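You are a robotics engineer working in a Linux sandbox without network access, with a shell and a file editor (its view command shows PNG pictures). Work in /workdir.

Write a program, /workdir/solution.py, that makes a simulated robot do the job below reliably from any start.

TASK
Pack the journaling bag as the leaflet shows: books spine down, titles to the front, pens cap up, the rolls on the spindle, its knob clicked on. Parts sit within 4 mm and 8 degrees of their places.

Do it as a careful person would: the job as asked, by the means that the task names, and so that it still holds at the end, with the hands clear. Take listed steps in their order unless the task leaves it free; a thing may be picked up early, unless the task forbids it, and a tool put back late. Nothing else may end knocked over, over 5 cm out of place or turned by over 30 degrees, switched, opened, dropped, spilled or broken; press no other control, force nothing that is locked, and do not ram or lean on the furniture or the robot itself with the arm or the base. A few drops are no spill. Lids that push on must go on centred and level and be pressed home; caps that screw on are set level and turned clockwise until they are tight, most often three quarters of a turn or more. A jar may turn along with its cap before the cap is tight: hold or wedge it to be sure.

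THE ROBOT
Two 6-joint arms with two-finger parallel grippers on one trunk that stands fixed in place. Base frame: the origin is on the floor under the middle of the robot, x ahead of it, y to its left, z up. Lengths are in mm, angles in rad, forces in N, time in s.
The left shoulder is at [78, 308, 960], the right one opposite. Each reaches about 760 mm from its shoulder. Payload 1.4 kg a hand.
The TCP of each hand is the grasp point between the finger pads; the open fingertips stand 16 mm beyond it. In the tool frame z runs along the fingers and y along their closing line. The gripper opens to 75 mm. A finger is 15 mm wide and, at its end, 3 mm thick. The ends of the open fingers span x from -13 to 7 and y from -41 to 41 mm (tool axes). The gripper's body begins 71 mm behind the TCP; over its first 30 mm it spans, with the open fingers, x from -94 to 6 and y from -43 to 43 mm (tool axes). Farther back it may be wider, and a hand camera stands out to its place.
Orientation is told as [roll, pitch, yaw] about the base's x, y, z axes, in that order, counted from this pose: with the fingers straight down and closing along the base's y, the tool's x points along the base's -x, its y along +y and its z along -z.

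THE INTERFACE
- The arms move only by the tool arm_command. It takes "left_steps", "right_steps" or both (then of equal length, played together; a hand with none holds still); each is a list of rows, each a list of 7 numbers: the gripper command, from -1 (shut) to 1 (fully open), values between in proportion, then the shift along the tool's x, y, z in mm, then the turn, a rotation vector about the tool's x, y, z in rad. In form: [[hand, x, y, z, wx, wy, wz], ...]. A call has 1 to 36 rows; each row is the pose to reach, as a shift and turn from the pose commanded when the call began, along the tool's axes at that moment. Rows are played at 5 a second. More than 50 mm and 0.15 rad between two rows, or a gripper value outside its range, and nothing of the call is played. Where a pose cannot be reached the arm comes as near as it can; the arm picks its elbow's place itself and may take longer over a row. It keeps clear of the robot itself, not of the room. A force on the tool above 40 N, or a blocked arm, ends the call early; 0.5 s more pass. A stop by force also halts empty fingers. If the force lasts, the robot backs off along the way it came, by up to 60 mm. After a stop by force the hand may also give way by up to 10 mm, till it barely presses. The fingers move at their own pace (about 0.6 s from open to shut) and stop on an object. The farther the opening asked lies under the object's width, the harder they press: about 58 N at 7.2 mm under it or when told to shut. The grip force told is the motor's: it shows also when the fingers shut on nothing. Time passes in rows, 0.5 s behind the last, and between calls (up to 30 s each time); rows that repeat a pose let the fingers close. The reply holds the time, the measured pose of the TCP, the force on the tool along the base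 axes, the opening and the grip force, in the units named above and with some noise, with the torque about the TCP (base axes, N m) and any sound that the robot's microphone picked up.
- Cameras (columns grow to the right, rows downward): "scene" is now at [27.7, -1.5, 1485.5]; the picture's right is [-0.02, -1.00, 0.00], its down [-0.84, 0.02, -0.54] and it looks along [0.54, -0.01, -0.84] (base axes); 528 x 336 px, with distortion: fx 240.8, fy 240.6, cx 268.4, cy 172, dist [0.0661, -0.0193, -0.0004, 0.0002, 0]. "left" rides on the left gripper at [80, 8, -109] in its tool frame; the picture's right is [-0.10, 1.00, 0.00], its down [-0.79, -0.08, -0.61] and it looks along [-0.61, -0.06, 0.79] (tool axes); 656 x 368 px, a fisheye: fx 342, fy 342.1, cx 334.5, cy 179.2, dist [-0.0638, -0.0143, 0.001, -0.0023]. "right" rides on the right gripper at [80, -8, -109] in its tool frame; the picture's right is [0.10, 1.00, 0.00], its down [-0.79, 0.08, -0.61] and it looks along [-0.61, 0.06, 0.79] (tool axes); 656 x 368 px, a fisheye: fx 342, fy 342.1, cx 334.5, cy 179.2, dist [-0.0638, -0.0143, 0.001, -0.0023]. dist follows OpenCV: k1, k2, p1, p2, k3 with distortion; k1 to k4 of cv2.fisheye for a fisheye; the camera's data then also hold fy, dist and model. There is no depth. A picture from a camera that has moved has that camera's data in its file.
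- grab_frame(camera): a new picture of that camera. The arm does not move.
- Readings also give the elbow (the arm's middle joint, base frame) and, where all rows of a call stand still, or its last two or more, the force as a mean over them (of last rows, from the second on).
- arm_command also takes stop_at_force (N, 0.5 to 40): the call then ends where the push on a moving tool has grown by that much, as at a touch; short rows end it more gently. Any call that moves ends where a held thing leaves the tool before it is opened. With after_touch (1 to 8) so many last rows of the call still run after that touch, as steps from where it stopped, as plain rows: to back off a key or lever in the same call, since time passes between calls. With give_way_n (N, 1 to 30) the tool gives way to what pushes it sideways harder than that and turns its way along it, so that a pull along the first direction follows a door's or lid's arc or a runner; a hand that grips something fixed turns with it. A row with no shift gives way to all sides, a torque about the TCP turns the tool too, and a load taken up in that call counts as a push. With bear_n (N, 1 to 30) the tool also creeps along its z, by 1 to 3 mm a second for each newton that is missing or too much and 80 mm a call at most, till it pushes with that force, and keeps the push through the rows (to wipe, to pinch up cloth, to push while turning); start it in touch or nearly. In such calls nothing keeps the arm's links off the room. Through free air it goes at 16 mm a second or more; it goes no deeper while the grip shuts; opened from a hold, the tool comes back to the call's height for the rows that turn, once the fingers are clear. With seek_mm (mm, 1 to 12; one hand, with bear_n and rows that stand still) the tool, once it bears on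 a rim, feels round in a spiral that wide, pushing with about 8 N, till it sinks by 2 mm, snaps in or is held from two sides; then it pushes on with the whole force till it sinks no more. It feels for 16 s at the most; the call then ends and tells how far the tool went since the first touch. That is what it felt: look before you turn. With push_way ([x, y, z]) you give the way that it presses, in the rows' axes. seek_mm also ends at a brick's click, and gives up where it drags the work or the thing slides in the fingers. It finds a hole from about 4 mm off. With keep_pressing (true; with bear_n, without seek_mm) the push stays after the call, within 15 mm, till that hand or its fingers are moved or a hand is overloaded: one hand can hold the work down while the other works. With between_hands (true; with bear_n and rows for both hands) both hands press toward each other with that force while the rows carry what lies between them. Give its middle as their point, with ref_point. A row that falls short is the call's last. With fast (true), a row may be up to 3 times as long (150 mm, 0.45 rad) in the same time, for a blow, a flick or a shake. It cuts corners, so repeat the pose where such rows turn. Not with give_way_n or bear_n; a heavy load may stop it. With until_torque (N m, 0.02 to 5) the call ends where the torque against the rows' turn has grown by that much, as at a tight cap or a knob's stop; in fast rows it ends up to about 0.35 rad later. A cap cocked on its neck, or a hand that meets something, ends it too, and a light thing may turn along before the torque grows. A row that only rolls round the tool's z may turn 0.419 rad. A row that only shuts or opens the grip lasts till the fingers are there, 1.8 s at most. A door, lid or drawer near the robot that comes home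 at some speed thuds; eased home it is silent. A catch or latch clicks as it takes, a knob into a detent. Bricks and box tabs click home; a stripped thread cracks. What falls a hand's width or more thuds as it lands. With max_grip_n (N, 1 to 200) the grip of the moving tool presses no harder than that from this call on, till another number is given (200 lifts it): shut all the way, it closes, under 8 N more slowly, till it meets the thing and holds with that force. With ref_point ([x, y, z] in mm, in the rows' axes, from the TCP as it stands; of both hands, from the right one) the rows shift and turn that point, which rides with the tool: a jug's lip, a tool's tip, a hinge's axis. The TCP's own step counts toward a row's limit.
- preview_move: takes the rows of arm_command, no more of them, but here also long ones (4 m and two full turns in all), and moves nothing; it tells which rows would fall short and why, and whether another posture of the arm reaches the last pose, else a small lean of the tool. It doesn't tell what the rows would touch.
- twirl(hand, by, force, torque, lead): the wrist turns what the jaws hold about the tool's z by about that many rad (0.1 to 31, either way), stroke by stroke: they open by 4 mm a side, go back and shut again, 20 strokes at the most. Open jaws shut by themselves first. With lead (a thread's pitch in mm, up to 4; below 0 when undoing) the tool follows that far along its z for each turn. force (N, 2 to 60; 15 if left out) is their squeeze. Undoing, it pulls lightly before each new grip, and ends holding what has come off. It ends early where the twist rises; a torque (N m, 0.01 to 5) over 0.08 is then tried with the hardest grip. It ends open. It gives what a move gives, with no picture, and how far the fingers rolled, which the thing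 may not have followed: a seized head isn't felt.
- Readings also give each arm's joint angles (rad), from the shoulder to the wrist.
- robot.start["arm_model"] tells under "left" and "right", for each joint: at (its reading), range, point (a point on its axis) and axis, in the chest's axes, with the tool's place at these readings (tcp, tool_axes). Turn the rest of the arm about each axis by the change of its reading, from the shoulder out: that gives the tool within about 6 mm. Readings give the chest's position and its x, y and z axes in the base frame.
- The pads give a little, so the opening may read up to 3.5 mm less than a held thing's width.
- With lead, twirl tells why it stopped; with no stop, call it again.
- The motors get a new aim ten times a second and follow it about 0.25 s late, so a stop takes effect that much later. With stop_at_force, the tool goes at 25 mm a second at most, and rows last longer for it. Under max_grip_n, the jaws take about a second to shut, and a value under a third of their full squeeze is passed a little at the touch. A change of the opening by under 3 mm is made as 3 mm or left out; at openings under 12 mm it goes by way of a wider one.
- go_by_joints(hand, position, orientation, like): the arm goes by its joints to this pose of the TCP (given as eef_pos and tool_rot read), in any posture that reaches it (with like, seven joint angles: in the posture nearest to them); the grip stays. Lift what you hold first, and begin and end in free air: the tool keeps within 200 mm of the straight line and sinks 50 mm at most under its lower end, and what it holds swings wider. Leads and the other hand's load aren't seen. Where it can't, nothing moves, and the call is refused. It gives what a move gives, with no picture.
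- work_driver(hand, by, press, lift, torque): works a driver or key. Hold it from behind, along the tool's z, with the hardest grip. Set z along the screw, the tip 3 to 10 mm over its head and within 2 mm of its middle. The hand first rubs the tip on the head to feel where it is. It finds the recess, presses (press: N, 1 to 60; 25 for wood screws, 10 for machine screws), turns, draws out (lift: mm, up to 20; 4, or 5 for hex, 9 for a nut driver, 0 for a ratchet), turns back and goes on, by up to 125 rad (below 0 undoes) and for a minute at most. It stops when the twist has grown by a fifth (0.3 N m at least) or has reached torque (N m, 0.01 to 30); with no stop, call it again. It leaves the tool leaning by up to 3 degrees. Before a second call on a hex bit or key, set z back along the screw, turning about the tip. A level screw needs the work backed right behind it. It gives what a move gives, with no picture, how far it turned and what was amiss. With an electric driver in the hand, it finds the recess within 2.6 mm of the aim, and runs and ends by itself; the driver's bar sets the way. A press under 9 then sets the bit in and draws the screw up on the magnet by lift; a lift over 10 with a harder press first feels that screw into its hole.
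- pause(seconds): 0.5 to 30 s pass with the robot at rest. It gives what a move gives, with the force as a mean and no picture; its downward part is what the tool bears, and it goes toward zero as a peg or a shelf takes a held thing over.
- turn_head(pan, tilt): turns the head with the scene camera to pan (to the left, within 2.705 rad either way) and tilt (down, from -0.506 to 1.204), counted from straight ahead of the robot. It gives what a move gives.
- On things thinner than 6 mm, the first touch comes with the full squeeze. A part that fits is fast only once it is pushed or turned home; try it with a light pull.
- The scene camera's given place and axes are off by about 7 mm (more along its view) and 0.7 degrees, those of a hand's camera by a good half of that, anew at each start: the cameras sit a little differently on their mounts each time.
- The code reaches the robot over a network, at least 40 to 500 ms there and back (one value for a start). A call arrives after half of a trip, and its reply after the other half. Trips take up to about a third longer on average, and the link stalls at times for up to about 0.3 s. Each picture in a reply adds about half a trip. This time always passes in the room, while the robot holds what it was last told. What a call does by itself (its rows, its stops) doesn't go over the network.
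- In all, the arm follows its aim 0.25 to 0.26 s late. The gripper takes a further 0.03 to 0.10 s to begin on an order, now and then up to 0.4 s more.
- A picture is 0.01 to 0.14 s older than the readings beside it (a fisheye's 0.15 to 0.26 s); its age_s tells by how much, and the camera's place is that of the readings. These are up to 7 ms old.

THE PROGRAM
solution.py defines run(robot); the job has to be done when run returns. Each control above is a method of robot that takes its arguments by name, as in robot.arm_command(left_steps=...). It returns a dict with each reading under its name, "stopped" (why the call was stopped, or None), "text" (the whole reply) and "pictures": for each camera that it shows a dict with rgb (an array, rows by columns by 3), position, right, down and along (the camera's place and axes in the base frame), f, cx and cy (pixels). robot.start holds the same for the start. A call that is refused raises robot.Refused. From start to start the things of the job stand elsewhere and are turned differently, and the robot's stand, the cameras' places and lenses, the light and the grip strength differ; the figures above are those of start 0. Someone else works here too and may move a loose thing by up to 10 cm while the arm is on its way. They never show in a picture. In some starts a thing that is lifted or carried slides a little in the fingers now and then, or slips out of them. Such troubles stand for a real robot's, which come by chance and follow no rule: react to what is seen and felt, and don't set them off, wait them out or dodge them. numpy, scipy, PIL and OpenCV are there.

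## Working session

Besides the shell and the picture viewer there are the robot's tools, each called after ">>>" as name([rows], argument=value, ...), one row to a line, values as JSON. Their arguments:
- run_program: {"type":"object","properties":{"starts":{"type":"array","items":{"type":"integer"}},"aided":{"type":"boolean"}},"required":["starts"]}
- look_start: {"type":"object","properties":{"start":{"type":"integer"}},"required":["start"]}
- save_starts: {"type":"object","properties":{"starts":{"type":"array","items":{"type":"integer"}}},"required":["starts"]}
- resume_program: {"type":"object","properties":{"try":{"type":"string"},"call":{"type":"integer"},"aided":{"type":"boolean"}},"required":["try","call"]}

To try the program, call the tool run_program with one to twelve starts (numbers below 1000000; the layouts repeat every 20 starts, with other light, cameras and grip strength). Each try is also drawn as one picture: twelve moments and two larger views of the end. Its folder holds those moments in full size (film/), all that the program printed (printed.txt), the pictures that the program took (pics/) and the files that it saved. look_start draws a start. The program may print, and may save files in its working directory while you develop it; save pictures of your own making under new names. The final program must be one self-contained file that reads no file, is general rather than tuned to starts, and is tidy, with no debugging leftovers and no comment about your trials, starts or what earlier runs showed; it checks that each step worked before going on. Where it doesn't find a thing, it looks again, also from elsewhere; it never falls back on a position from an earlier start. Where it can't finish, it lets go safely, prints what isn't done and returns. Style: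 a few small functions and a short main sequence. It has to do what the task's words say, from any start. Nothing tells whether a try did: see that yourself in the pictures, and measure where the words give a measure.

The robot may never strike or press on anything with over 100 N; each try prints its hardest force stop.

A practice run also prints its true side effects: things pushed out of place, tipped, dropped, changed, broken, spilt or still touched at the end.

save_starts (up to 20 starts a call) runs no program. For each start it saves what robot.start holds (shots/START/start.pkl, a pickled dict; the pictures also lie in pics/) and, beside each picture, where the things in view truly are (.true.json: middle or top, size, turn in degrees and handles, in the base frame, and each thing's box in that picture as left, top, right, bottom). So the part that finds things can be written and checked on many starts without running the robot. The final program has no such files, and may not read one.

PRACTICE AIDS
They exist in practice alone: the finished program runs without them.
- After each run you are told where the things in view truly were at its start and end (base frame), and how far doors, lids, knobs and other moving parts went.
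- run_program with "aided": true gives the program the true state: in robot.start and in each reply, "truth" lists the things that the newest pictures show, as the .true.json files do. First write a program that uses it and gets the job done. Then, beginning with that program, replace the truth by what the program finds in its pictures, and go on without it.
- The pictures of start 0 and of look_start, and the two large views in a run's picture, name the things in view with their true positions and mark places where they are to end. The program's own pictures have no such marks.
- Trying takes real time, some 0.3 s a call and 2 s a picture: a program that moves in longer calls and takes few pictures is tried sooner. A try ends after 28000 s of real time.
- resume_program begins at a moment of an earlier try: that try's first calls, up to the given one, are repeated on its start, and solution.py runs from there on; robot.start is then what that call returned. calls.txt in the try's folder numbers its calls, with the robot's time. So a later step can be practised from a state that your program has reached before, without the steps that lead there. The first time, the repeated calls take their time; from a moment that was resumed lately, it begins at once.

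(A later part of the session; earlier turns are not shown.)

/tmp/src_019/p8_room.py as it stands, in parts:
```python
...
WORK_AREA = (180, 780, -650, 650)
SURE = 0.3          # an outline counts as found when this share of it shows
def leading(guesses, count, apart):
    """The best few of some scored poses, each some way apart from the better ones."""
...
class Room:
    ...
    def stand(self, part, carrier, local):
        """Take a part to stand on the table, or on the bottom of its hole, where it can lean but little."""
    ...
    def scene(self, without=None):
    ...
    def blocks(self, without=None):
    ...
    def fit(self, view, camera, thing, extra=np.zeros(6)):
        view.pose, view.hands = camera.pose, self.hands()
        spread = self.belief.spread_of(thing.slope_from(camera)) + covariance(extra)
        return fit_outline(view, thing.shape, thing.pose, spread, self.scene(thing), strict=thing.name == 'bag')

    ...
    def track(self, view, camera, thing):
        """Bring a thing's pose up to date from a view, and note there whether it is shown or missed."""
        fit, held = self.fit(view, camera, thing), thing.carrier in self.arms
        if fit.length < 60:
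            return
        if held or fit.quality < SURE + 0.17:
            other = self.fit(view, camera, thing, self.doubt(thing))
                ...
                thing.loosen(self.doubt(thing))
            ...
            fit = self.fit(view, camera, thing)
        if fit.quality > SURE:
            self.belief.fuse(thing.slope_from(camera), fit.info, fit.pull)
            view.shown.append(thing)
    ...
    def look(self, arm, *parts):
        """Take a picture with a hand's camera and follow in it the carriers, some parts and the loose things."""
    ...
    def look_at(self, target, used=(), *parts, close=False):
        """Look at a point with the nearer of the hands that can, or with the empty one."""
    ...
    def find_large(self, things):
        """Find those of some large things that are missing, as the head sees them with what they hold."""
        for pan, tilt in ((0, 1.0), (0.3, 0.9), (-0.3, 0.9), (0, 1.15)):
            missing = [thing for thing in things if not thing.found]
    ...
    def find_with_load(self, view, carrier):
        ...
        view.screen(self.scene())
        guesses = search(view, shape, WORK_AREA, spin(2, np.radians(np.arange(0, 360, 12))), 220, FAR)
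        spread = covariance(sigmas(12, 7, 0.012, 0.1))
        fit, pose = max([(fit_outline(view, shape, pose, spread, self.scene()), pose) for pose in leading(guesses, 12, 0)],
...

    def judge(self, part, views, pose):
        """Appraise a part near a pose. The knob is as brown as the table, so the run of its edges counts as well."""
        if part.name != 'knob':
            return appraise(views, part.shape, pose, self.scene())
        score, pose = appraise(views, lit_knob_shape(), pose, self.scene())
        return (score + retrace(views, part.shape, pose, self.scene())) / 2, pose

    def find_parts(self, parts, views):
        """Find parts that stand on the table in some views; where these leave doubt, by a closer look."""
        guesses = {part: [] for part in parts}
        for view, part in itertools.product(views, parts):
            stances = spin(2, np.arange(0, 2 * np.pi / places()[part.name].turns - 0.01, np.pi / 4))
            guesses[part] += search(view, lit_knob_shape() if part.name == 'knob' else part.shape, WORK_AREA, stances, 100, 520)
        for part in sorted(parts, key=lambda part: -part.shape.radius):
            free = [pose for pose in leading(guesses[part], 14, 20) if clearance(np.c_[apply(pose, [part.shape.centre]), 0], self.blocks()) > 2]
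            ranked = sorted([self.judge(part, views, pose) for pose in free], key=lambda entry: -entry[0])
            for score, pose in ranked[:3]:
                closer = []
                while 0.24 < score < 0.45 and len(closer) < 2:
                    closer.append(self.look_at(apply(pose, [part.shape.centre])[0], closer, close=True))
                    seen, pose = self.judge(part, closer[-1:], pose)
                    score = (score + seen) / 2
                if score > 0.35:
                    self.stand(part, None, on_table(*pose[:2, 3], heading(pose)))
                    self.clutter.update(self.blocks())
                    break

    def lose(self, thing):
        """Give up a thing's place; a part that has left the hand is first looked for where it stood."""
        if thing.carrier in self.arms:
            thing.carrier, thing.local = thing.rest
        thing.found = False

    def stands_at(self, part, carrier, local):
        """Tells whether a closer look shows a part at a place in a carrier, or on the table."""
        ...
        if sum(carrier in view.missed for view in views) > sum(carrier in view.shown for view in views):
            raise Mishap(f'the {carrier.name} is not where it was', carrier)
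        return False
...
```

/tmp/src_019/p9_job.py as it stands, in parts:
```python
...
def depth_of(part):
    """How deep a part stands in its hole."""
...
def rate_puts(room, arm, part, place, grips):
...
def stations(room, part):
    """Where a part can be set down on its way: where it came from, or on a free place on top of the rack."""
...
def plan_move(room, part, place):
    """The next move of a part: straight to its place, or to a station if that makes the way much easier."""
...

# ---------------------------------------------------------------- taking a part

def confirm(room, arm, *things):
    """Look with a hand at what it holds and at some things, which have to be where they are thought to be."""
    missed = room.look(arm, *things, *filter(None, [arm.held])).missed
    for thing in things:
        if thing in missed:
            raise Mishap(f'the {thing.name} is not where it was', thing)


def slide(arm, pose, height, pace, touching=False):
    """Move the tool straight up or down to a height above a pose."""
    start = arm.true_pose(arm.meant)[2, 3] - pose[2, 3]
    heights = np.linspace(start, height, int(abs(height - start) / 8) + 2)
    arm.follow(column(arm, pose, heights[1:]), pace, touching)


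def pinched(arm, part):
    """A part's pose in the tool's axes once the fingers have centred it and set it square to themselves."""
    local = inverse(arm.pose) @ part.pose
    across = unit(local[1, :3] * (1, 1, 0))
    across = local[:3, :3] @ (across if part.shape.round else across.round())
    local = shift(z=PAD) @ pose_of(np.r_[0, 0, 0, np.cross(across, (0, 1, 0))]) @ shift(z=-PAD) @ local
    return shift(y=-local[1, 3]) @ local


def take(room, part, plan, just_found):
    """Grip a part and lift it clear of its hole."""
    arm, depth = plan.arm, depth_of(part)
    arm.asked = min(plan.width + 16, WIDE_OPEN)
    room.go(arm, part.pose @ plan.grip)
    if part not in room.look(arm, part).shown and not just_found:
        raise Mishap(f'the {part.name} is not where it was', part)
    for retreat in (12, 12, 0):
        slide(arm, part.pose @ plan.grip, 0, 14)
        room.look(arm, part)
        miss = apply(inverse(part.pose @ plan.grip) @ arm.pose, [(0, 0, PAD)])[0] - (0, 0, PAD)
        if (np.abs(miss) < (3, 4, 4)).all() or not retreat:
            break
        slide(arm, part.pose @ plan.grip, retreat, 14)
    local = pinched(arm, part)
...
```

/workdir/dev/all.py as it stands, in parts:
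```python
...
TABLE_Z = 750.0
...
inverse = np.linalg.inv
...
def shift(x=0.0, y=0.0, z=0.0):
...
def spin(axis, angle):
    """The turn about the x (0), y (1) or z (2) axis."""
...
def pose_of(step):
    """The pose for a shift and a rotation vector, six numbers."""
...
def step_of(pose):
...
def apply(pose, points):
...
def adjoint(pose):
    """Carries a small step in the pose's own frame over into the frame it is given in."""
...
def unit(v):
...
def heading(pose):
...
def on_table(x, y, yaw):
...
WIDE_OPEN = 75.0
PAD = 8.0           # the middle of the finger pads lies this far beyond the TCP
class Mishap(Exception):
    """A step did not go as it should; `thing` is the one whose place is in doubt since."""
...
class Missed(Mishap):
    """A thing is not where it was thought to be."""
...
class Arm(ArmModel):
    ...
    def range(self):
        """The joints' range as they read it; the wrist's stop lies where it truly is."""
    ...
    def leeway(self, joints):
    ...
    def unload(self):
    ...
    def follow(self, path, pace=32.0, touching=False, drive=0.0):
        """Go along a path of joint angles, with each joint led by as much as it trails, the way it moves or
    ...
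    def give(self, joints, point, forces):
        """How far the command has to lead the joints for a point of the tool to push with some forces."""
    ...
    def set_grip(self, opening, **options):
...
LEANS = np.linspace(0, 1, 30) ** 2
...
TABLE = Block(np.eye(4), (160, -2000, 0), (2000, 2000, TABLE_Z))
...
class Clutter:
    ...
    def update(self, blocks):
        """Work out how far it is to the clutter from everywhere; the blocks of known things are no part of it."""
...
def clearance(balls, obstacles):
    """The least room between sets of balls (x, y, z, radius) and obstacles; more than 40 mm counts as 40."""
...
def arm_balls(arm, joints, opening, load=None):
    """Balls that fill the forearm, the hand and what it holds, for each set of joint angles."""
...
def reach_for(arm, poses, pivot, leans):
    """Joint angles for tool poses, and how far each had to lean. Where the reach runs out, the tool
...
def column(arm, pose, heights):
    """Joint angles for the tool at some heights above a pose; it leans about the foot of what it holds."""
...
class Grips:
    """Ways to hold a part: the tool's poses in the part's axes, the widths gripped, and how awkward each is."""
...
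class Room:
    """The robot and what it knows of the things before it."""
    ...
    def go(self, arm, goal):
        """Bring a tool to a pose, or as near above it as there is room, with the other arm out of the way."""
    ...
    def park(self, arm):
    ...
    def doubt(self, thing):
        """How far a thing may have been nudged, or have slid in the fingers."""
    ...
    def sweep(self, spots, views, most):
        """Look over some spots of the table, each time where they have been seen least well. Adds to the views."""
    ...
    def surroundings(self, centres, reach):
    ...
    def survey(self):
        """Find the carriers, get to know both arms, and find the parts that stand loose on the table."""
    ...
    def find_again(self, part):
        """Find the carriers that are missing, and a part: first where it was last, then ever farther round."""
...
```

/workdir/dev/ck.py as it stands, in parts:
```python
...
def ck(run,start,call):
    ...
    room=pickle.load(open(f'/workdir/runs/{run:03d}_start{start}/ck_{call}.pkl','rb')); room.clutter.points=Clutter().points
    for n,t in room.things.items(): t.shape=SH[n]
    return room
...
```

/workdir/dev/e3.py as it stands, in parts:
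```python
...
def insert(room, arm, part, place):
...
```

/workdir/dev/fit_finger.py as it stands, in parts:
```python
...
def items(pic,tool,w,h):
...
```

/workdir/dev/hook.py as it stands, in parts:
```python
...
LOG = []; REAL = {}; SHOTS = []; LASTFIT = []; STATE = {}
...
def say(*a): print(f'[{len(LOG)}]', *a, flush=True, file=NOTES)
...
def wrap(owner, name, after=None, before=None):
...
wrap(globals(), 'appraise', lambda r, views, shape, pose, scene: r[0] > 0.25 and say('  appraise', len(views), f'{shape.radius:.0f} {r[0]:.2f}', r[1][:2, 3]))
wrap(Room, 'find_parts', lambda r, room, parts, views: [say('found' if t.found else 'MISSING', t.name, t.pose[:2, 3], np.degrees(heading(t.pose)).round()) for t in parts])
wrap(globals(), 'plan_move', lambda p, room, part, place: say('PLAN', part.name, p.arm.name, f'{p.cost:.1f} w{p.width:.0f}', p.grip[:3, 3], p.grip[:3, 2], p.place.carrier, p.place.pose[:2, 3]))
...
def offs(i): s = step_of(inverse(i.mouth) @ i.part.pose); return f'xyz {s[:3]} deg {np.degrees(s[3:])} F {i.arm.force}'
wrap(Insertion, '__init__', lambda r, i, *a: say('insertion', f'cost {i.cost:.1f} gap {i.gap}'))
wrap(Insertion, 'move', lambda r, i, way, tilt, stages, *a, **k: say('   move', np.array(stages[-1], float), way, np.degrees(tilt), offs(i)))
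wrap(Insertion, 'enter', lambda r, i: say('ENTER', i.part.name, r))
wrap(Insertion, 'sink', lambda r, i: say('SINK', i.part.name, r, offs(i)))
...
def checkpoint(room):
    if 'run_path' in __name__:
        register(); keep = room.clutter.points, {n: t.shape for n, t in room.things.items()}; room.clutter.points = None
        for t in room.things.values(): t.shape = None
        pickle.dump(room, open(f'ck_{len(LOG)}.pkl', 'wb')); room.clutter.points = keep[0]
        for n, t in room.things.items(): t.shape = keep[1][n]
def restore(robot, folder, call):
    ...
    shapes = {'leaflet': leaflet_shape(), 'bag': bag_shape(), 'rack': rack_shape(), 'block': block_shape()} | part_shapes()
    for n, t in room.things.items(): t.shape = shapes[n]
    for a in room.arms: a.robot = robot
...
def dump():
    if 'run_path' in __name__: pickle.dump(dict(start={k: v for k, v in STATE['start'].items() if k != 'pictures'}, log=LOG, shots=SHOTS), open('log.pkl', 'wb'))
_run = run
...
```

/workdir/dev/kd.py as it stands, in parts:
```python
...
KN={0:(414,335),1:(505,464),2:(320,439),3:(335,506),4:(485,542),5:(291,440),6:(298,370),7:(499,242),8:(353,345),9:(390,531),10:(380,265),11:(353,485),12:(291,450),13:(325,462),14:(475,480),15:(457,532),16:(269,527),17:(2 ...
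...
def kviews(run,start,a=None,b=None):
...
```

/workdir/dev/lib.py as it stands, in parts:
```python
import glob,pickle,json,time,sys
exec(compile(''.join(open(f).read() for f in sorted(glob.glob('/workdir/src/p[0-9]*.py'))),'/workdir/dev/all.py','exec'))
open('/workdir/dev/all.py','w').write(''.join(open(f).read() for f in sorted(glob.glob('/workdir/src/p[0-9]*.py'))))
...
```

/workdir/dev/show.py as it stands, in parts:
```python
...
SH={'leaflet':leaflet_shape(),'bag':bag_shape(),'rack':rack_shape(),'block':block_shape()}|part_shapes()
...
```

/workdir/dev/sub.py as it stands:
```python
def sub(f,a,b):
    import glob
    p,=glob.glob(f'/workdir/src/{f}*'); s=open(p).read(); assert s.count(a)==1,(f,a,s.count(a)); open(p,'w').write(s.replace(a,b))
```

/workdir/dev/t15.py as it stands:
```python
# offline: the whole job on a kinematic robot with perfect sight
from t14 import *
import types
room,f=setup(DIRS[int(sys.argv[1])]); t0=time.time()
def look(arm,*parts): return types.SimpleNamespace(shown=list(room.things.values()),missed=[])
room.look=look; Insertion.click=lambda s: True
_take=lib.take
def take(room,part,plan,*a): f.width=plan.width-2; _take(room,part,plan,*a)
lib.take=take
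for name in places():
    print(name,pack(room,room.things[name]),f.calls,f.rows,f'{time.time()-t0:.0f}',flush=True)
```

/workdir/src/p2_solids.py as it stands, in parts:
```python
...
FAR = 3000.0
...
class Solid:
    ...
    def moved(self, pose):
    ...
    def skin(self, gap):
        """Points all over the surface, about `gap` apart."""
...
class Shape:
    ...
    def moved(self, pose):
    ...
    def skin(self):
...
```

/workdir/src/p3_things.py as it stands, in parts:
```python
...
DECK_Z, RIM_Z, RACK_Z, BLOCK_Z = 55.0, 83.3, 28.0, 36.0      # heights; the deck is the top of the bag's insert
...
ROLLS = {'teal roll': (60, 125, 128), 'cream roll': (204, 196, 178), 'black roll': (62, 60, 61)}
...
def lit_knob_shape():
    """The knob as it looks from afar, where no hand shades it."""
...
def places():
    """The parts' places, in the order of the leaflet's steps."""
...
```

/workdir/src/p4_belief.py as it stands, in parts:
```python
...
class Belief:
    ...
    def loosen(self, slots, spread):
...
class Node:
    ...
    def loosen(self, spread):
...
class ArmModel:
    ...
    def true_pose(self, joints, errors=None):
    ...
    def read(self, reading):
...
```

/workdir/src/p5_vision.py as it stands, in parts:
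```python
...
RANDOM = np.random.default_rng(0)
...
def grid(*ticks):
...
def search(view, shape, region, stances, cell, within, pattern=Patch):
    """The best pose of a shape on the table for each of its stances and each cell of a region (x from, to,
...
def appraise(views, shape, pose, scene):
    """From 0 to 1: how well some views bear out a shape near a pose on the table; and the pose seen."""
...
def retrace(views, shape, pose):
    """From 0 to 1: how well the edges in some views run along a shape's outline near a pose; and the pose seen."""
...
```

```bash
cd /workdir/dev; cat > /tmp/ed1.py <<'EOF'
import sys; sys.path.insert(0,'/workdir/dev')
from sub import sub
sub('p8',"strict=thing.name == 'bag')","strict=thing in self.carriers)")
sub('p8',"((0, 1.0), (0.3, 0.9), (-0.3, 0.9), (0, 1.15))","((0, 1.0), (-0.5, 0.9), (0.5, 0.9), (0, 1.15))")
sub('p8',"""        guesses = search(view, shape, WORK_AREA, spin(2, np.radians(np.arange(0, 360, 12))), 220, FAR)
""","""        headings, needed = (np.arange(-138, -41, 12), 0.5) if carrier.name == 'leaflet' else (np.arange(0, 360, 12), SURE)
        guesses = search(view, shape, WORK_AREA, spin(2, np.radians(headings)), 220, FAR)
""")
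sub('p8',"""        if fit.quality > SURE:
            pose = pose @ pose_of(fit.step)""","""        if fit.quality > needed:
            pose = pose @ pose_of(fit.step)""")
s=open('/workdir/src/p8_room.py').read()
a=s.index("    def judge(self"); b=s.index("    def lose(self")
s=s[:a]+'''    def judge(self, part, views, pose):
        """Appraise a part near a pose. The knob is as brown as the table, so the run of its edges counts as well."""
        if part.name != 'knob':
            return appraise(views, part.shape, pose, self.scene())
        traced, pose = retrace(views, lit_knob_shape(), pose)
        return (traced + appraise(views, lit_knob_shape(), pose, self.scene())[0]) / 2, pose

    def is_free(self, part, pose):
        """Whether a part could stand at a pose: on something, and not within anything."""
        below, middle = np.pad(apply(pose, [(0, 0, -8), part.shape.centre]), ((0, 0), (0, 1)))[:, None]
        return clearance(below, [TABLE, *self.blocks()]) < 0 and clearance(middle, self.blocks()) > 2

    def find_parts(self, parts, views, level=0.0):
        """Find parts that stand at a level above the table in some views; where these leave doubt, by a closer look."""
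        guesses = {part: [] for part in parts}
        for view, part in itertools.product(views, parts):
            stances = shift(z=level) @ spin(2, np.arange(0, 2 * np.pi / places()[part.name].turns - 0.01, np.pi / 4))
            shape, cell, pattern = (lit_knob_shape(), 70, Trace) if part.name == 'knob' else (part.shape, 100, Patch)
            guesses[part] += search(view, shape, WORK_AREA, stances, cell, 520, pattern)
        for part in sorted(parts, key=lambda part: -part.shape.radius):
            free = leading([guess for guess in guesses[part] if self.is_free(part, guess[1])], 12, 20)
            ranked = sorted([self.judge(part, views, pose) for pose in free], key=lambda entry: -entry[0])
            for score, pose in ranked[:3]:
                closer = []
                while 0.24 < score < 0.45 and len(closer) < 2:
                    closer.append(self.look_at(apply(pose, [part.shape.centre])[0], closer, close=True))
                    seen, pose = self.judge(part, closer[-1:], pose)
                    score = (score + seen) / 2
                if score > 0.35:
                    self.stand(part, None, shift(z=level) @ on_table(*pose[:2, 3], heading(pose)))
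                    self.clutter.update(self.blocks())
                    break

'''+s[b:]
open('/workdir/src/p8_room.py','w').write(s)
sub('p8',"raise Mishap(f'the {carrier.name} is not where it was', carrier)","raise Missed(carrier)")
EOF
python /tmp/ed1.py; cat kd.py | head -40; cat s42.py; cat lib.py; cat t14.py
```

```text
# survey views of runs 16..19 with the knob's true place
from show import *
KN={0:(414,335),1:(505,464),2:(320,439),3:(335,506),4:(485,542),5:(291,440),6:(298,370),7:(499,242),8:(353,345),9:(390,531),10:(380,265),11:(353,485),12:(291,450),13:(325,462),14:(475,480),15:(457,532),16:(269,527),17:(298,480),18:(426,469),19:(289,477)}
SETS=[(16,s) for s in (33,36,37,38,40,43)]+[(17,s) for s in (41,42,44,45,46,47,49)]+[(19,s) for s in range(50,60)]
def kviews(run,start,a=None,b=None):
    D=load(run,start); last=min(int(f.split('_')[-1][:-4]) for f in glob.glob(D['dir']+'/ck_*.pkl')); V=[]
    for s in D['shots']:
        if (a or 0)<=s['call']<=(b or last):
            v,sc=view_of(D,s['call'])
            if v.fisheye: v.call=s['call']; v.sc=sc; V.append(v)
    scene=[x for n,x in V[-1].sc.items() if n!='knob']
    for v in V: v.screen(scene)
    return V,scene
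if __name__=='__main__':
    ims=[]
    for run,s in SETS:
        try: V,scene=kviews(run,s)
        except Exception as e: print(run,s,repr(e)[:80]); continue
        p=np.array([(*KN[s%20],TABLE_Z+8)]); w=[v.sharpness(p)[0] for v in V]
        for i in np.argsort(w)[::-1][:3]:
            v=V[i]; q=apply(inverse(v.pose),p); at=v.project(q)[0]; r=int(342*45/np.linalg.norm(q))
            im=cv2.resize(cv2.getRectSubPix(v.picture['rgb'][...,::-1].copy(),(2*r,2*r),tuple(map(float,at))),(140,140),interpolation=cv2.INTER_CUBIC)[::-1,::-1].copy()*(w[i]>0)
            cv2.putText(im,f'{s}:{v.call} {w[i]:.2f}',(2,12),0,.42,(0,255,255),1); ims.append(im)
    tile(ims,9)
import pickle,glob,re,numpy as np
for f in sorted(glob.glob('/workdir/runs/*/log.pkl')):
    try: D=pickle.load(open(f,'rb'))
    except Exception as e: continue
    if not isinstance(D,dict) or 'log' not in D: continue
    shut={}; grips=0; out=[]; z0=None
    for i,e in enumerate(D['log'],1):
        if not isinstance(e,tuple): continue
        n,kw,r=e[:3]
        if n!='arm_command': continue
        a='left' if 'left_steps' in kw else 'right'
        was=shut.get(a); shut[a]=kw[a+'_steps'][-1][0]<-.99
        if shut[a] and not was: grips+=1; z0=r[a+'_eef_pos'][2]; t0=r['time_s']; ig=i
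        s=str(r.get('stopped'))
        if 'left the' in s or 'thud' in str(r.get('heard')): out.append(f"call {i} grip#{grips}@{ig} t={r['time_s']:.0f} dt={r['time_s']-t0:.1f} lift={r[a+'_eef_pos'][2]-z0:.0f} w={r[a+'_gripper_width']} {s[:150]} {r.get('heard')}")
    print(f.split('/')[-2],grips,*out,sep='\n    ' if out else ' ')
import glob,pickle,json,time,sys
exec(compile(''.join(open(f).read() for f in sorted(glob.glob('/workdir/src/p[0-9]*.py'))),'/workdir/dev/all.py','exec'))
open('/workdir/dev/all.py','w').write(''.join(open(f).read() for f in sorted(glob.glob('/workdir/src/p[0-9]*.py'))))
np.set_printoptions(suppress=True,linewidth=170,precision=2)
def truth(s):
    T=[]
    for f in glob.glob(f'/workdir/shots/{s}/pics/*.true.json'):
        L=json.load(open(f))['things']
        if len(L)>len(T): T=L
    return T
def overlay(view,outs,s=2,crop=None,gain=1):
    im=cv2.resize(np.clip(view.picture['rgb'][...,::-1]*float(gain),0,255).astype(np.uint8),None,fx=s,fy=s,interpolation=cv2.INTER_CUBIC)
    k=im.shape[1]/view.size[0]
    for o in outs:
        if len(o.pixels)==0: continue
        d,l=o.match(np.zeros(6),2.)
        for p,a,b in zip(o.pixels,d,l):
            c=(0,255,0) if b>.3 and abs(a)<.7 else (0,255,255) if b>.3 else (0,0,255)
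            cv2.circle(im,tuple(((p+.5)*k-.5).round().astype(int)),0 if s<2 else 1,c,-1)
    if crop is not None:
        (x,y),w=crop; im=cv2.getRectSubPix(im,(int(w*s),int(w*s)),(float(x*s),float(y*s)))
    return im[::-1,::-1] if view.fisheye else im
def tile(ims,cols,f='a'):
    ims=list(ims)
    while len(ims)%cols: ims.append(ims[0]*0)
    cv2.imwrite(f'/workdir/v/{f}.png',np.vstack([np.hstack(ims[i:i+cols]) for i in range(0,len(ims),cols)]))
# offline: the whole job on a kinematic robot with perfect sight
from sv import *
from fake import Fake
import lib
TN={'correction roller':'correction roller','peg stamp':'peg stamp','small ink pad':'ink pad'}
def setup(d):
    V,T,D=survey(d); n=int(d[-2:]); f=Fake(n%20); room=Room(f)
    mk=lambda s,p:View(p,s['camera'],[(gripper_shape(a,round(w,1)),q) for a,w,q in s['arms']])
    for c in room.carriers: c.put(V[-1][0]['poses'][c.name],np.zeros(6))
    L=pickle.load(open(d+'/loose.pkl','rb')); L['knob']=on_table(*KNOB[n],0)
    if n==35: L['black roll']=on_table(376,430,0)
    for t in truth(n%20):
        if t['name'] in TN: L[TN[t['name']]]=on_table(*t['centre'][:2],np.radians(t['yaw']))
    for k,p in L.items(): room.things[k].put(p,np.zeros(6))
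    for e in V: room.chart(mk(*e))
    return room,f
if __name__=='__main__':
  for i in sys.argv[1:]:
    d=DIRS[int(i)]; room,f=setup(d); out=[]; t0=time.time()
    for name,place in places().items():
        part=room.things[name]
        if not part.found: out.append(name+' ???'); continue
        for k in range(3):
            p=plan_move(room,part,place); out.append(f"{name[:4]}:{p.arm.name[0]}{p.cost:.0f}{'' if p.place is place else '>'}")
            room.stand(part,room.things[p.place.carrier],p.place.pose)
            if p.place is place: break
    print(d[-2:],' '.join(out),f'{time.time()-t0:.0f}s',flush=True)
```

```bash
cd /workdir/dev; cat > /tmp/ed2.py <<'EOF'
import sys; sys.path.insert(0,'/workdir/dev')
from sub import sub
sub('p8',"""    def surroundings(self, centres, reach):
        spots = grid(np.arange(*WORK_AREA[:2], 25.0), np.arange(*WORK_AREA[2:], 25.0), [TABLE_Z + 15])""","""    def surroundings(self, centres, reach, level=0.0):
        spots = grid(np.arange(*WORK_AREA[:2], 25.0), np.arange(*WORK_AREA[2:], 25.0), [TABLE_Z + level + 16])""")
sub('p8',"""        place = places()[part.name]
        for centres, reach, most in (([part.pose[:3, 3]], 130, 4), ([carrier.pose[:3, 3] for carrier in self.carriers], (230, 330), 16)):
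            views = []
            self.sweep(self.surroundings(centres, reach), views, most)
            self.find_parts([part], views)
""","""        place, last, views = places()[part.name], [part.pose[:3, 3]], []
        searches = [(last, 130, 0, 4), ([carrier.pose[:3, 3] for carrier in self.carriers], (230, 330), 0, 16)]
        if part.carrier is None and last[0][2] > TABLE_Z + RACK_Z / 2:
            searches.insert(0, (last, 110, RACK_Z, 3))
        for centres, reach, level, most in searches:
            self.sweep(self.surroundings(centres, reach, level), views, most)
            self.find_parts([part], views, level)
""")
sub('p6',"""        return self.held is not None and (self.opening < 0.6 * self.gripped or 'left the tool' in (self.reply['stopped'] or ''))""",
"""        gone = self.opening < 0.6 * self.gripped or 'left the tool' in (self.reply['stopped'] or '')
        return gone and self.held is not None and not self.snapped""")
sub('p6',"""        self.held, self.trail, self.sag = None, self.aim - self.joints, np.zeros(6)""","""        self.held, self.snapped, self.trail, self.sag = None, False, self.aim - self.joints, np.zeros(6)""")
sub('p6',"""        self.snapped |= any(sound in str(reply.get('heard')) for sound in ('snap', 'click'))""","""        if self.held and self.held.name == 'knob':
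            self.snapped |= any(sound in str(reply.get('heard')) for sound in ('snap', 'click'))""")
sub('p6',"        if not played:\n","        if not played and not self.snapped:\n")
EOF
python /tmp/ed2.py; python s42.py | grep -B1 "^    "; grep -h -i "TEXT" /workdir/runs/019*/notes.txt | cut -c1-150 | sed 's/\[[0-9]*\]//' | sort | uniq -c
```

```text
014_start23
    4
    call 68 grip#2@67 t=167 dt=1.5 lift=32 w=0.0 stopped in row 6 (left hand): the held thing left the tool; the commanded pose is now the measured one None
--
016_start36
    11
    call 232 grip#9@217 t=594 dt=29.8 lift=200 w=60.2 None thud
--
016_start40
    10
    call 97 grip#3@96 t=269 dt=2.1 lift=36 w=0.0 stopped in row 5 (right hand): the held thing left the tool; the commanded pose is now the measured one None
    call 237 grip#6@226 t=678 dt=24.0 lift=135 w=61.0 None thud
--
017_start49
    8
    call 246 grip#8@223 t=577 dt=45.3 lift=270 w=16.7 None thud, thud
--
019_start52
    9
    call 217 grip#9@213 t=498 dt=11.3 lift=32 w=16.6 None thud
--
019_start56
    21
    call 195 grip#8@192 t=452 dt=3.9 lift=36 w=0.0 stopped in row 4 (left hand): the held thing left the tool; the commanded pose is now the measured one None
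    call 251 grip#11@251 t=581 dt=0.0 lift=0 w=0.0 stopped in row 3 (left hand): the held thing left the tool; the commanded pose is now the measured one None
019_start57
    9
    call 217 grip#9@210 t=540 dt=20.0 lift=167 w=17.2 None thud, thud, thud, thud
      8  TEXT heard: snap
      2  TEXT heard: thud
      1  TEXT heard: thud, thud, thud, thud
      1  TEXT stopped in row 3 (left hand): the held thing left the tool; the commanded pose is now the measured one
      1  TEXT stopped in row 4 (left hand): the held thing left the tool; the commanded pose is now the measured one
```

```bash
cd /workdir/runs; for s in 50 51 52 53 54 55 56 57 58 59; do echo "== $s"; grep -h -E "MISHAP|FAILED|GIVEN|MISSING|CLICK" 019_start$s/notes.txt | cut -c1-110 | head -24; done
```

```text
== 50
[140] MISHAP the teal roll is not where it was
[151] MISSING teal roll [376.5  38.8] -30.0
[187] MISSING teal roll [375.8  37.4] -30.0
[194] GIVEN UP teal roll
[301] FAILED cream roll [  0.9  -1.  -14.1] [-0.3 -0.3]
== 51
[193] CLICK True xyz [ 1.2 -0.8 -9.2] deg [ 0.3  0.4 -0.3] F [-2.2  2.6 -4.3]
[351] MISHAP the bag is not where it was
[360] MISHAP the bag is not where it was
[390] MISHAP the bag is not where it was
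[399] MISHAP the bag is not where it was
[417] FAILED orange pen [27.8 96.2 -4. ] [ 0.4 -0.3]
[444] MISHAP the bag is not where it was
== 52
[203] CLICK True xyz [ -1.6  -2.  -11.6] deg [-0.7 -0.3 -0.2] F [-3.8  2.5 -5.8]
[218] MISHAP the bag is not where it was
[228] MISHAP the bag is not to be seen
[236] MISHAP the bag is not to be seen
[244] MISHAP the bag is not to be seen
[252] MISHAP the bag is not to be seen
[252] FAILED knob [-81.4 -32.6 -78.2] [-171.1   45.2]
== 53
[199] CLICK True xyz [-2.  -0.7 -9.4] deg [-0.3 -0.6  0.1] F [-1.7  1.4 -4.2]
[266] MISHAP the eraser does not go in
[394] MISHAP the ruler is not where it was
[460] MISHAP the red pen does not go in
[579] MISHAP the green pen does not go in
== 54
[121] MISHAP the left arm was stopped
[197] MISHAP the bag is not where it was
[216] CLICK True xyz [ 3.7  1.3 -9.5] deg [ 0.8 -1.1 -0.9] F [-1.3  1.2 -4. ]
[252] MISHAP the correction roller is not where it was
[266] MISHAP the grip on the correction roller has failed
[278] MISHAP the grip on the correction roller has failed
[329] MISHAP the ink pad is not where it was
[335] MISHAP the right arm was stopped
[338] MISHAP the ink pad is not where it was
[344] MISHAP the right arm was stopped
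[347] MISHAP the ink pad is not where it was
[353] MISHAP the right arm was stopped
[354] FAILED ink pad [ 479.7 -203.   712.6] [-0.  0.]
[381] MISHAP the right arm is held up
[384] MISHAP the ruler is not where it was
[390] MISHAP the right arm is held up
[394] MISHAP the right arm is held up
[398] MISHAP the right arm is held up
[402] MISHAP the right arm is held up
[403] FAILED ruler [-103.9   49.4   -4. ] [-5.  -0.1]
== 55
[58] MISHAP the bag is not where it was
[205] MISHAP the knob is not where it was
[225] CLICK True xyz [-1.1 -0.4 -5.8] deg [ 1.3  0.5 -0.3] F [-0.3  4.9 -4.2]
[250] MISHAP the correction roller is not where it was
[394] MISHAP the red pen does not go in
[439] MISHAP the red pen does not go in
[502] MISHAP the red pen does not go in
[549] MISHAP the red pen does not go in
[567] FAILED red pen [109.3  51.1  -4. ] [-0.9  0.3]
[612] MISHAP the orange pen does not go in
[657] MISHAP the orange pen does not go in
[720] MISHAP the orange pen does not go in
[765] MISHAP the orange pen does not go in
[783] FAILED orange pen [28.4 96.8 -4. ] [-0.2 -0.7]
== 56
[195] MISHAP the knob has slipped out
[223] CLICK True xyz [ 1.4 -0.  -9.2] deg [ 0.8  0.5 -0.3] F [-1.6  2.4 -1.5]
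[251] MISHAP the grip on the correction roller has failed
== 57
[200] CLICK True xyz [ -0.3  -0.6 -10.8] deg [ 0.3 -0.1  0.1] F [-2.7  3.5  0.5]
[215] MISHAP the bag is not where it was
[225] MISHAP the bag is not to be seen
[233] MISHAP the bag is not to be seen
[241] MISHAP the bag is not to be seen
[249] MISHAP the bag is not to be seen
[249] FAILED knob [-82.8 -32.2 -75.9] [-109.2 -142.7]
== 58
[39] MISSING knob [0. 0.] 0.0
[143] MISHAP the travel journal does not go in
[216] MISSING knob [0. 0.] 0.0
[252] MISSING knob [0. 0.] 0.0
[252] GIVEN UP knob
[417] MISHAP the bag is not where it was
[462] MISHAP the orange pen does not go in
[509] MISHAP the bag is not where it was
[518] MISHAP the bag is not where it was
[548] MISHAP the bag is not where it was
[557] MISHAP the bag is not where it was
[575] FAILED green pen [102.1   3.9  -4. ] [0.3 0.3]
== 59
[90] MISHAP the sketchbook is not where it was
[122] MISHAP the bag is not where it was
[212] CLICK True xyz [  1.   -0.3 -11.8] deg [-0.  -0.5 -0.1] F [-2.6  2.1 -1.2]
[228] MISHAP the bag is not where it was
[238] MISHAP the bag is not to be seen
[246] MISHAP the bag is not to be seen
[254] MISHAP the bag is not to be seen
[262] MISHAP the bag is not to be seen
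[262] FAILED knob [-82.7 -32.  -77.7] [ -44.7 -166.6]
```

```bash
cd /workdir/dev; cat > /tmp/ed3.py <<'EOF'
s=open('/workdir/src/p9_job.py').read()
head=s[:s.index("# ---------------------------------------------------------------- taking a part")]
new='''# ---------------------------------------------------------------- taking a part

def confirm(room, arm, *things):
    """Look with a hand at what it holds and at some things, which have to be where they are thought to be."""
    missed = room.look(arm, *things, *filter(None, [arm.held])).missed
    for thing in things:
        if thing in missed:
            raise Missed(thing)


def slide(arm, pose, height, pace, touching=False):
    """Move the tool straight up or down to a height above a pose."""
    start = arm.true_pose(arm.meant)[2, 3] - pose[2, 3]
    heights = np.linspace(start, height, int(abs(height - start) / 8) + 2)
    arm.follow(column(arm, pose, heights[1:]), pace, touching)


def widest(room, arm, part, pose, openings, spare):
    """The first of some openings that leaves the fingers room to spare at and above a pose, or else the last."""
    joints, obstacles = column(arm, pose, (0, 15, 30, 45)), room.obstacles(part)[1:]
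    roomy = [clearance(arm_balls(arm, joints, opening), obstacles).min() > spare for opening in openings[:-1]]
    return min(openings[np.argmax(roomy + [True])], WIDE_OPEN)


def pinched(arm, part):
    """A part's pose in the tool's axes once the fingers have centred it and set it square to themselves."""
    local = inverse(arm.pose) @ part.pose
    across = unit(local[1, :3] * (1, 1, 0))
    across = local[:3, :3] @ (across if part.shape.round else across.round())
    local = shift(z=PAD) @ pose_of(np.r_[0, 0, 0, np.cross(across, (0, 1, 0))]) @ shift(z=-PAD) @ local
    return shift(y=-local[1, 3]) @ local


def reach(room, part, plan, just_found):
    """Bring the open fingers down round a part."""
    arm = plan.arm
    arm.asked = widest(room, arm, part, part.pose @ plan.grip, plan.width + np.array([30, 22, 16]), 6)
    room.go(arm, part.pose @ plan.grip)
    if part not in room.look(arm, part).shown and not just_found:
        raise Missed(part)
    for retreat in (12, 12, 0):
        slide(arm, part.pose @ plan.grip, 0, 14)
        room.look(arm, part)
        miss = apply(inverse(part.pose @ plan.grip) @ arm.pose, [(0, 0, PAD)])[0] - (0, 0, PAD)
        if (np.abs(miss) < (3, 4, 4)).all() or not retreat:
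            break
        slide(arm, part.pose @ plan.grip, retreat, 14)


def take(room, part, plan):
    """Grip a part and lift it clear of its hole."""
    arm, depth, local = plan.arm, depth_of(part), pinched(plan.arm, part)
    arm.set_grip(0, max_grip_n=20 if part.name in (*ROLLS, 'eraser') else 200)
    if not max(1, plan.width - 6) < arm.opening < plan.width + 4:
        raise Mishap(f'the grip on the {part.name} has failed', part)
    if part.name == 'eraser':       # it gives in the grip
        part.shape = part.shape.moved(np.diag(np.r_[((arm.opening + 0.4) / plan.width) ** np.abs(local[1, :3]).round(), 1]))
    part.rest = part.carrier, part.local
    part.put(local, adjoint(inverse(local)) * (0.8, 0.2, 0.8, 0.003, 0.012, 0.003), arm)
    arm.held, arm.gripped = part, arm.opening
    slide(arm, arm.true_pose(arm.meant), depth + 15, 10)
    confirm(room, arm)


# ---------------------------------------------------------------- setting a part into its place

LEAN, SET_BACK = 0.14, 3.0      # how far a part leans about each axis to enter its hole, and how far back its foot lands
BEAR, PULL, SWAY = 3.0, 2.0, 0.5    # the forces on its foot then: down, toward the hole and to and fro
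STEER = 0


def choose_lean(insertion):
    """How a part is to lean, and where its foot is to land, so that one edge of the foot leads into the hole.
    The knob has the hole itself, and leans the other way."""
    part, arm, options = insertion.part, insertion.arm, []
    foot = np.ptp(part.shape.skin[part.shape.skin[:, 2] < 1, :2], axis=0)
    most = np.full(2, -0.14) if part.name == 'knob' else LEAN * np.minimum(1, 20 / foot)
    shares = (0,) if part.name in ROLLS else (1, 0.7, 0.45, 0)
    for angle, share in itertools.product(np.arange(1, 9, 1 if part.shape.round else 2) * np.pi / 4, shares):
        way = np.array([np.cos(angle), np.sin(angle)])
        lean, landing = np.sqrt(2) * share * most * way, -SET_BACK * share ** 0.6 * way
        joints = insertion.joints_for(lean, [(*landing, 8, 1), (*-landing, 0, 1.1)])
        cost = np.exp((2 - insertion.room_at(joints).min()) / 2) + np.exp(-arm.leeway(joints).min() / 0.05) - 2 * share
        options.append((cost + RANDOM.uniform(0, 0.2), lean, landing))
    return min(options, key=lambda option: option[0])[1:]


class Insertion:
    """A held part on its way into a place."""
    UPRIGHT = np.zeros(2)

    def __init__(self, room, arm, place):
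        self.room, self.arm, self.part, self.carrier = room, arm, arm.held, room.things[place.carrier]
        held = Grips(inverse(self.part.local)[None], np.array([arm.opening]), np.zeros(1))
        (self.cost,), (pose,), (self.gap,) = rate_puts(room, arm, self.part, place, held)
        self.seat, self.depth = inverse(self.carrier.pose) @ pose, place.depth

    @property
    def mouth(self):
        return self.carrier.pose @ self.seat @ shift(z=self.depth)

    @property
    def tool(self):
        """The tool's pose with the part's foot in the hole's mouth."""
        return self.mouth @ inverse(self.part.local)

    @property
    def offset(self):
        return (inverse(self.mouth) @ self.part.pose)[:3, 3]

    def joints_for(self, lean, stages):
        """Joint angles for some stages: the place of the foot over the mouth, and the share of the lean."""
        stages = np.array(stages, float)
        poses = self.mouth @ pose_of(np.c_[stages[:, :3], np.outer(stages[:, 3], (-lean[1], lean[0], 0))])
        return reach_for(self.arm, poses @ inverse(self.part.local), self.part.local[:3, 3], LEANS)[0]

    def room_at(self, joints):
        """The room left round the hand and the part, but for its foot."""
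        balls = arm_balls(self.arm, joints, self.arm.opening, self.part)
        return clearance(balls[:, balls[-1, :, 2] > self.mouth[2, 3] + 12], [self.room.clutter, *self.room.blocks()])

    def push(self, lean, stages, pace, driven=False):
        """Go through some stages in touch; each ends with the force that the foot is to push with."""
        joints, forces = self.joints_for(lean, stages), np.array(stages, float)[:, 4:] @ self.mouth[:3, :3].T
        leads = self.arm.give(joints, self.part.local[:3, 3], forces)
        self.arm.follow(joints + leads, pace, touching=True, drive=leads[-1] * driven)

    def hover(self, lean, landing):
        """Line the part up on the side where it has most room, and bring it down to just above its landing."""
        heights = np.linspace(max(self.offset[2], 14), 14, 4)
        ways = [[(*aside, height, 0) for height in heights] for aside in grid(*[(0, -6, 6)] * 2)]
        way = min(ways, key=lambda way: np.exp(-self.room_at(self.joints_for(lean, way)) / 4).mean() + 0.006 * np.hypot(*way[0][:2]))
        for _ in range(3):
            if np.linalg.norm(self.offset[:2] - way[0][:2]) > max(2.5, self.room_at(self.joints_for(lean, way)).min() - 4):
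                self.arm.follow(self.joints_for(lean, way[:1]), 7)
        self.arm.follow(self.joints_for(lean, way + [(*landing, 9, 1)]), 7)
        confirm(self.room, self.arm, self.carrier)
        return self.offset[2] < 18

    def enter(self):
        """Set the part's foot on the hole, draw it across until it drops in, and right the part. Tells whether it went in."""
        lean, landing = choose_lean(self)
        if not self.hover(lean, landing):
            return False
        self.push(lean, [(*landing, height, 1, 0, 0, -force) for height, force in ((3, 0), (-2, 0), (-2, BEAR))], 3)
        if not lean.any():
            confirm(self.room, self.arm, self.carrier)
        way = unit(-landing - (self.offset[:2] * 3 if STEER or not lean.any() else 0))
        if lean.any() or self.offset[2] > -3:
            pulls = [PULL * way + sway * way[::-1] * (-1, 1) for sway in (0, SWAY, -SWAY, 0)]
            self.push(lean, [(0, 0, -2, 1, *pull, -BEAR) for pull in pulls], 5, driven=True)
        self.push(lean, [(0, 0, -4, 0, *0.4 * PULL * way * lean.any(), -BEAR), (0, 0, -9, 0, 0, 0, -4)], 5)
        return self.offset[2] < -min(5, self.depth / 4)

    def sink(self):
        """Push the part down as far as the hand can go with it. Tells whether it is deep enough to drop home."""
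        for extra in (0 if self.gap else 5, 12, 20):
            slide(self.arm, self.tool, self.gap - self.depth - extra, 6, touching=True)
            if self.offset[2] < self.gap - self.depth + 4:
                return True
        return self.offset[2] < -max(self.depth / 2, self.depth - self.gap - 9)

    def click(self):
        """Press the part on ever harder. Tells whether it was heard to snap on, or else holds against a light pull."""
        with contextlib.suppress(Mishap):
            for extra in range(25, 130, 12):
                if not self.arm.snapped and self.arm.force[2] < 30:
                    slide(self.arm, self.tool, -self.depth - extra, 5, touching=True)
        slide(self.arm, self.tool, -self.depth - 4, 10, touching=True)
        if self.arm.snapped:
            return True
        seated = self.offset[2]
        slide(self.arm, self.tool, seated + 12, 4, touching=True)
        fast = self.offset[2] < seated + 4
        slide(self.arm, self.tool, seated - 2, 4, touching=True)
        return fast

    def carry_out(self):
        self.room.go(self.arm, self.tool)
        confirm(self.room, self.arm, self.carrier)
        for _ in range(6):
            entered = not self.depth or self.enter() or self.arm.snapped
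            if entered and (self.click() if self.part.name == 'knob' and self.depth else self.sink()):
                return
            slide(self.arm, self.tool, max(12, self.offset[2] + 15), 7, touching=True)
            self.part.loosen(0.3 * self.room.doubt(self.part))
        raise Mishap(f'the {self.part.name} does not go in', self.carrier)


def release(room, arm):
    """Open the fingers as wide as there is room for, and lift them clear."""
    arm.set_grip(widest(room, arm, arm.held, arm.pose, arm.opening + np.array([20, 14, 10, 7]), 2))
    arm.unload()
    slide(arm, arm.true_pose(arm.meant), 50, 12)


def put(room, insertion):
    """Set a held part into a place, let go of it and see how it stands; a knob that holds needs no look."""
    insertion.carry_out()
    arm, part, carrier = insertion.arm, insertion.part, insertion.carrier
    if insertion.depth:
        room.stand(part, carrier, insertion.seat)
    else:
        room.stand(part, None, carrier.pose @ insertion.seat)
    release(room, arm)
    if not (part.name == 'knob' and insertion.depth):
        confirm(room, arm, carrier, part)


def is_packed(part):
    place = places()[part.name]
    if not part.found or part.carrier is None or part.carrier.name != place.carrier:
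        return False
    error = inverse(place.pose) @ part.local
    return np.linalg.norm(apply(error, [part.shape.centre])[0] - part.shape.centre) < 3.5 and error[2, 2] > np.cos(np.radians(7))


# ---------------------------------------------------------------- the job

TRIES = 10
HOPELESS = 30       # a move that costs more than this would hit something
STACK = [*ROLLS, 'knob']


def recover(room, mishap):
    """Get the hands clear after a mishap, and give up the place of the thing that is in doubt."""
    print(f'Trying again: {mishap}.')
    for arm in room.arms:
        if arm.has_dropped:
            room.lose(arm.held)
            arm.unload()
    if mishap.thing:
        room.lose(mishap.thing)
    for arm in room.arms:
        if not arm.parked:
            if not arm.held and not arm.asked:
                arm.set_grip(arm.opening + 12)
            with contextlib.suppress(Mishap):
                slide(arm, arm.pose, 80, 12, touching=True)


def to_station(room, part):
    return min([Insertion(room, part.carrier, station) for station in stations(room, part)], key=lambda insertion: insertion.cost)


def pack(room, part):
    """Bring a part to its place in the bag, by way of a station if need be. Tells whether it is there."""
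    plan, failures = None, 0
    for _ in range(TRIES):
        try:
            just_found = not part.found
            room.find_again(part)
            if is_packed(part):
                return True
            if part.carrier not in room.arms:
                plan, failures = plan_move(room, part, places()[part.name]), 0
                if plan.cost > HOPELESS:
                    return False
                reach(room, part, plan, just_found)
                take(room, part, plan)
            insertion = Insertion(room, plan.arm, plan.place)
            put(room, insertion if failures < 2 and insertion.cost < HOPELESS else to_station(room, part))
        except Mishap as mishap:
            failures += not isinstance(mishap, Missed)
            recover(room, mishap)
    return is_packed(part)


def put_back(room, arm):
    """Get rid of a part that can't be packed: into a station, or else set down where it was picked up."""
    part = arm.held
    with contextlib.suppress(Mishap):
        room.find_again(part)
        put(room, to_station(room, part))
    if arm.held:
        tool = inverse(part.local)
        room.lose(part)
        with contextlib.suppress(Mishap):
            room.go(arm, part.pose @ tool)
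            slide(arm, part.pose @ tool, 0, 7, touching=True)
        with contextlib.suppress(Mishap):
            release(room, arm)


def pack_all(room, names):
    """Pack some parts in their order. Those that can't be packed for now are returned."""
    left = []
    for name in names:
        if name in STACK and set(left) & set(STACK) or not pack(room, room.things[name]):
            left.append(name)
        for arm in room.arms:
            if arm.held:
                put_back(room, arm)
    return left


def run(robot):
    room, left = Room(robot), list(places())
    try:
        room.survey()
        left = pack_all(room, pack_all(room, left))
        for arm in room.arms:
            room.park(arm)
    except Mishap as mishap:
        print(f'Giving up: {mishap}.')
    print('Not packed: ' + ', '.join(left) if left else 'The bag is packed.')
'''
open('/workdir/src/p9_job.py','w').write(head+new)
EOF
python /tmp/ed3.py; cat fake.py
```

```text
# a purely kinematic robot with perfect sight, for checking the logic
from lib import *
NAMES={'journaling bag':'bag','book rack':'rack','pen block':'block'}
class Fake:
    Refused=Exception
    def __init__(s,n):
        s.start=pickle.load(open(f'/workdir/shots/{n}/start.pkl','rb')); s.state=dict(s.start); s.cmd={}; s.calls=0; s.rows=0
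        for a in ('left','right'):
            p=shift(*s.start[a+'_eef_pos']); p[:3,:3]=Rotation.from_euler('xyz',s.start[a+'_tool_rot']).as_matrix(); s.cmd[a]=p@DOWN
        s.state.update(stopped=None,text='heard: click'); s.width=0
    def arm_command(s,left_steps=None,right_steps=None,**k):
        a,rows=('left',left_steps) if left_steps else ('right',right_steps); rows=np.array(rows); s.calls+=1; s.rows+=len(rows)
        P=s.cmd[a]@pose_of(rows[:,1:]); Q=np.concatenate([s.cmd[a][None],P]); d=step_of(inverse(Q[:-1])@Q[1:])
        assert len(rows)<=36 and np.linalg.norm(d[:,:3],axis=1).max()<50 and np.linalg.norm(d[:,3:],axis=1).max()<.15, d
        side=1 if a=='right' else -1; q=s.__dict__.setdefault('q',{}).get(a,backward(side,s.cmd[a]))
        for c in backward(side,P): q=np.clip(q,c-FRICTION,c+FRICTION)
        s.q[a]=q; M=forward(side,q)
        s.cmd[a]=P[-1]; s.state[a+'_eef_pos']=M[:3,3]; s.state[a+'_tool_rot']=Rotation.from_matrix((M@DOWN)[:3,:3]).as_euler('xyz')
        s.state[a+'_gripper_width']=max((rows[-1,0]+1)*37.5,s.width if rows[-1,0]==-1 else 0)
        return dict(s.state)
    def turn_head(s,**k): pass
    def go_by_joints(s,**k): pass
```

```bash
cd /workdir/dev; cat > /tmp/ed4.py <<'EOF'
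import sys; sys.path.insert(0,'/workdir/dev')
from sub import sub
sub('p9',"""        tool = inverse(part.local)
        room.lose(part)
        with contextlib.suppress(Mishap):
            room.go(arm, part.pose @ tool)
            slide(arm, part.pose @ tool, 0, 7, touching=True)
""","""        carrier, local = part.rest
        tool = (local if carrier is None else carrier.pose @ local) @ inverse(part.local)
        with contextlib.suppress(Mishap):
            room.go(arm, tool)
            slide(arm, tool, 0, 7, touching=True)
        room.lose(part)
""")
s=open('hook.py').read()
s=s.replace("""wrap(Insertion, 'move', lambda r, i, way, tilt, stages, *a, **k: say('   move', np.array(stages[-1], float), way, np.degrees(tilt), offs(i)))""",
"""ENTRIES = []
def state(i): return np.r_[step_of(inverse(i.mouth) @ i.part.pose), i.arm.force]
wrap(Insertion, 'hover', lambda r, i, lean, landing: (say('   hover', landing, np.degrees(lean), offs(i)), ENTRIES[-1].update(lean=lean, landing=landing, steps=[state(i)], joints=i.arm.joints, local=i.part.local, mouth=i.mouth, side=i.arm.side)))
wrap(Insertion, 'push', lambda r, i, lean, stages, *a, **k: (say('   push', np.array(stages[-1], float), offs(i)), ENTRIES[-1]['steps'].append(state(i))))""")
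s=s.replace("wrap(Insertion, 'enter', lambda r, i: say('ENTER', i.part.name, r))","wrap(Insertion, 'enter', lambda r, i: (say('ENTER', i.part.name, r, ENTRIES[-1]['P']), ENTRIES[-1].update(ok=r)), lambda i: ENTRIES.append(dict(name=i.part.name, carrier=i.carrier.name, call=len(LOG), P=tuple(round(float(x), 2) for x in (LEAN, SET_BACK, BEAR, PULL, SWAY, STEER)))))")
s=s.replace("for t in room.things.values(): t.shape = None","for t in room.things.values(): t.shape = t.free_shape = None")
s=s.replace("for n, t in room.things.items(): t.shape = keep[1][n]","for n, t in room.things.items(): t.shape, t.free_shape = keep[1][n]")
s=s.replace("{n: t.shape for n, t in room.things.items()}; room.clutter","{n: (t.shape, t.free_shape) for n, t in room.things.items()}; room.clutter")
s=s.replace("for n, t in room.things.items(): t.shape = shapes[n]","for n, t in room.things.items(): t.shape = t.free_shape = shapes[n]")
s=s.replace("log=LOG, shots=SHOTS)","log=LOG, shots=SHOTS, entries=ENTRIES)")
s=s.replace("lambda r, room, parts, views: [say('found'","lambda r, room, parts, views, *a: [say('found'")
s=s.replace("wrap(Room, 'find_parts'","wrap(globals(), 'retrace', lambda r, views, shape, pose: r[0] > 0.25 and say('  retrace', len(views), f'{r[0]:.2f}', r[1][:2, 3]))\nwrap(Room, 'find_parts'")
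open('hook.py','w').write(s)
s=open('ck.py').read().replace("t.shape=SH[n]","t.shape=t.free_shape=SH[n]"); open('ck.py','w').write(s)
s=open('t15.py').read().replace("def take(room,part,plan,*a): f.width=plan.width-2; _take(room,part,plan,*a)","def take(room,part,plan): f.width=plan.width-2; _take(room,part,plan)"); open('t15.py','w').write(s)
EOF
python /tmp/ed4.py; export OMP_NUM_THREADS=1 OPENBLAS_NUM_THREADS=1; timeout 500 python t15.py 3
```

```text
ticket album True 13 133 2
pocket diary True 25 243 3
sketchbook True 37 355 5
travel journal True 49 464 7
teal roll True 62 596 9
cream roll True 74 726 10
black roll True 85 835 11
knob True 96 978 12
eraser True 109 1132 13
correction roller True 121 1240 14
peg stamp True 133 1358 16
ink pad True 145 1483 17
paste stick True 157 1617 20
ruler True 169 1732 21
red pen True 181 1865 25
orange pen True 194 2031 29
green pen True 206 2171 32
blue pen True 218 2346 36
purple pen True 230 2485 40
```

```bash
cd /workdir/dev; cat > s60.py <<'EOF'
from kd import *
from ck import ck
for run,s in [(19,58),(19,55),(19,50),(19,53),(19,57)]:
    V,scene=kviews(run,s); first=min(int(f.split('_')[-1][:-4]) for f in glob.glob(f'/workdir/runs/{run:03d}_start{s}/ck_*.pkl'))
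    room=ck(run,s,first); k=room.things['knob']; k.found=False; t0=time.time()
    class Stop(Exception): pass
    def look_at(p,*a,**kw): print('   closer look at',p); raise Stop
    room.look_at=look_at
    oj=room.judge; out=[]
    def judge(*a): r=oj(*a); out.append(r[0]); return r
    room.judge=judge
    try: room.find_parts([k],V)
    except Stop: pass
    print(s,KN[s%20],k.found,k.pose[:3,3],np.sort(out)[::-1][:4],f'{time.time()-t0:.1f}s',len(V))
EOF
export OMP_NUM_THREADS=1 OPENBLAS_NUM_THREADS=1; python s60.py
```

```text
58 (426, 469) True [426.92 470.   750.  ] [0.48 0.29 0.24 0.22] 6.5s 14
55 (457, 532) True [456.48 530.39 750.  ] [0.53 0.26 0.26 0.24] 7.5s 17
50 (380, 265) True [377.5  264.93 750.  ] [0.47 0.31 0.25 0.25] 7.2s 15
53 (325, 462) True [325. 460. 750.] [0.47 0.31 0.27 0.25] 8.3s 18
57 (298, 480) True [298.05 482.17 750.  ] [0.53 0.25 0.24 0.23] 8.2s 18
```

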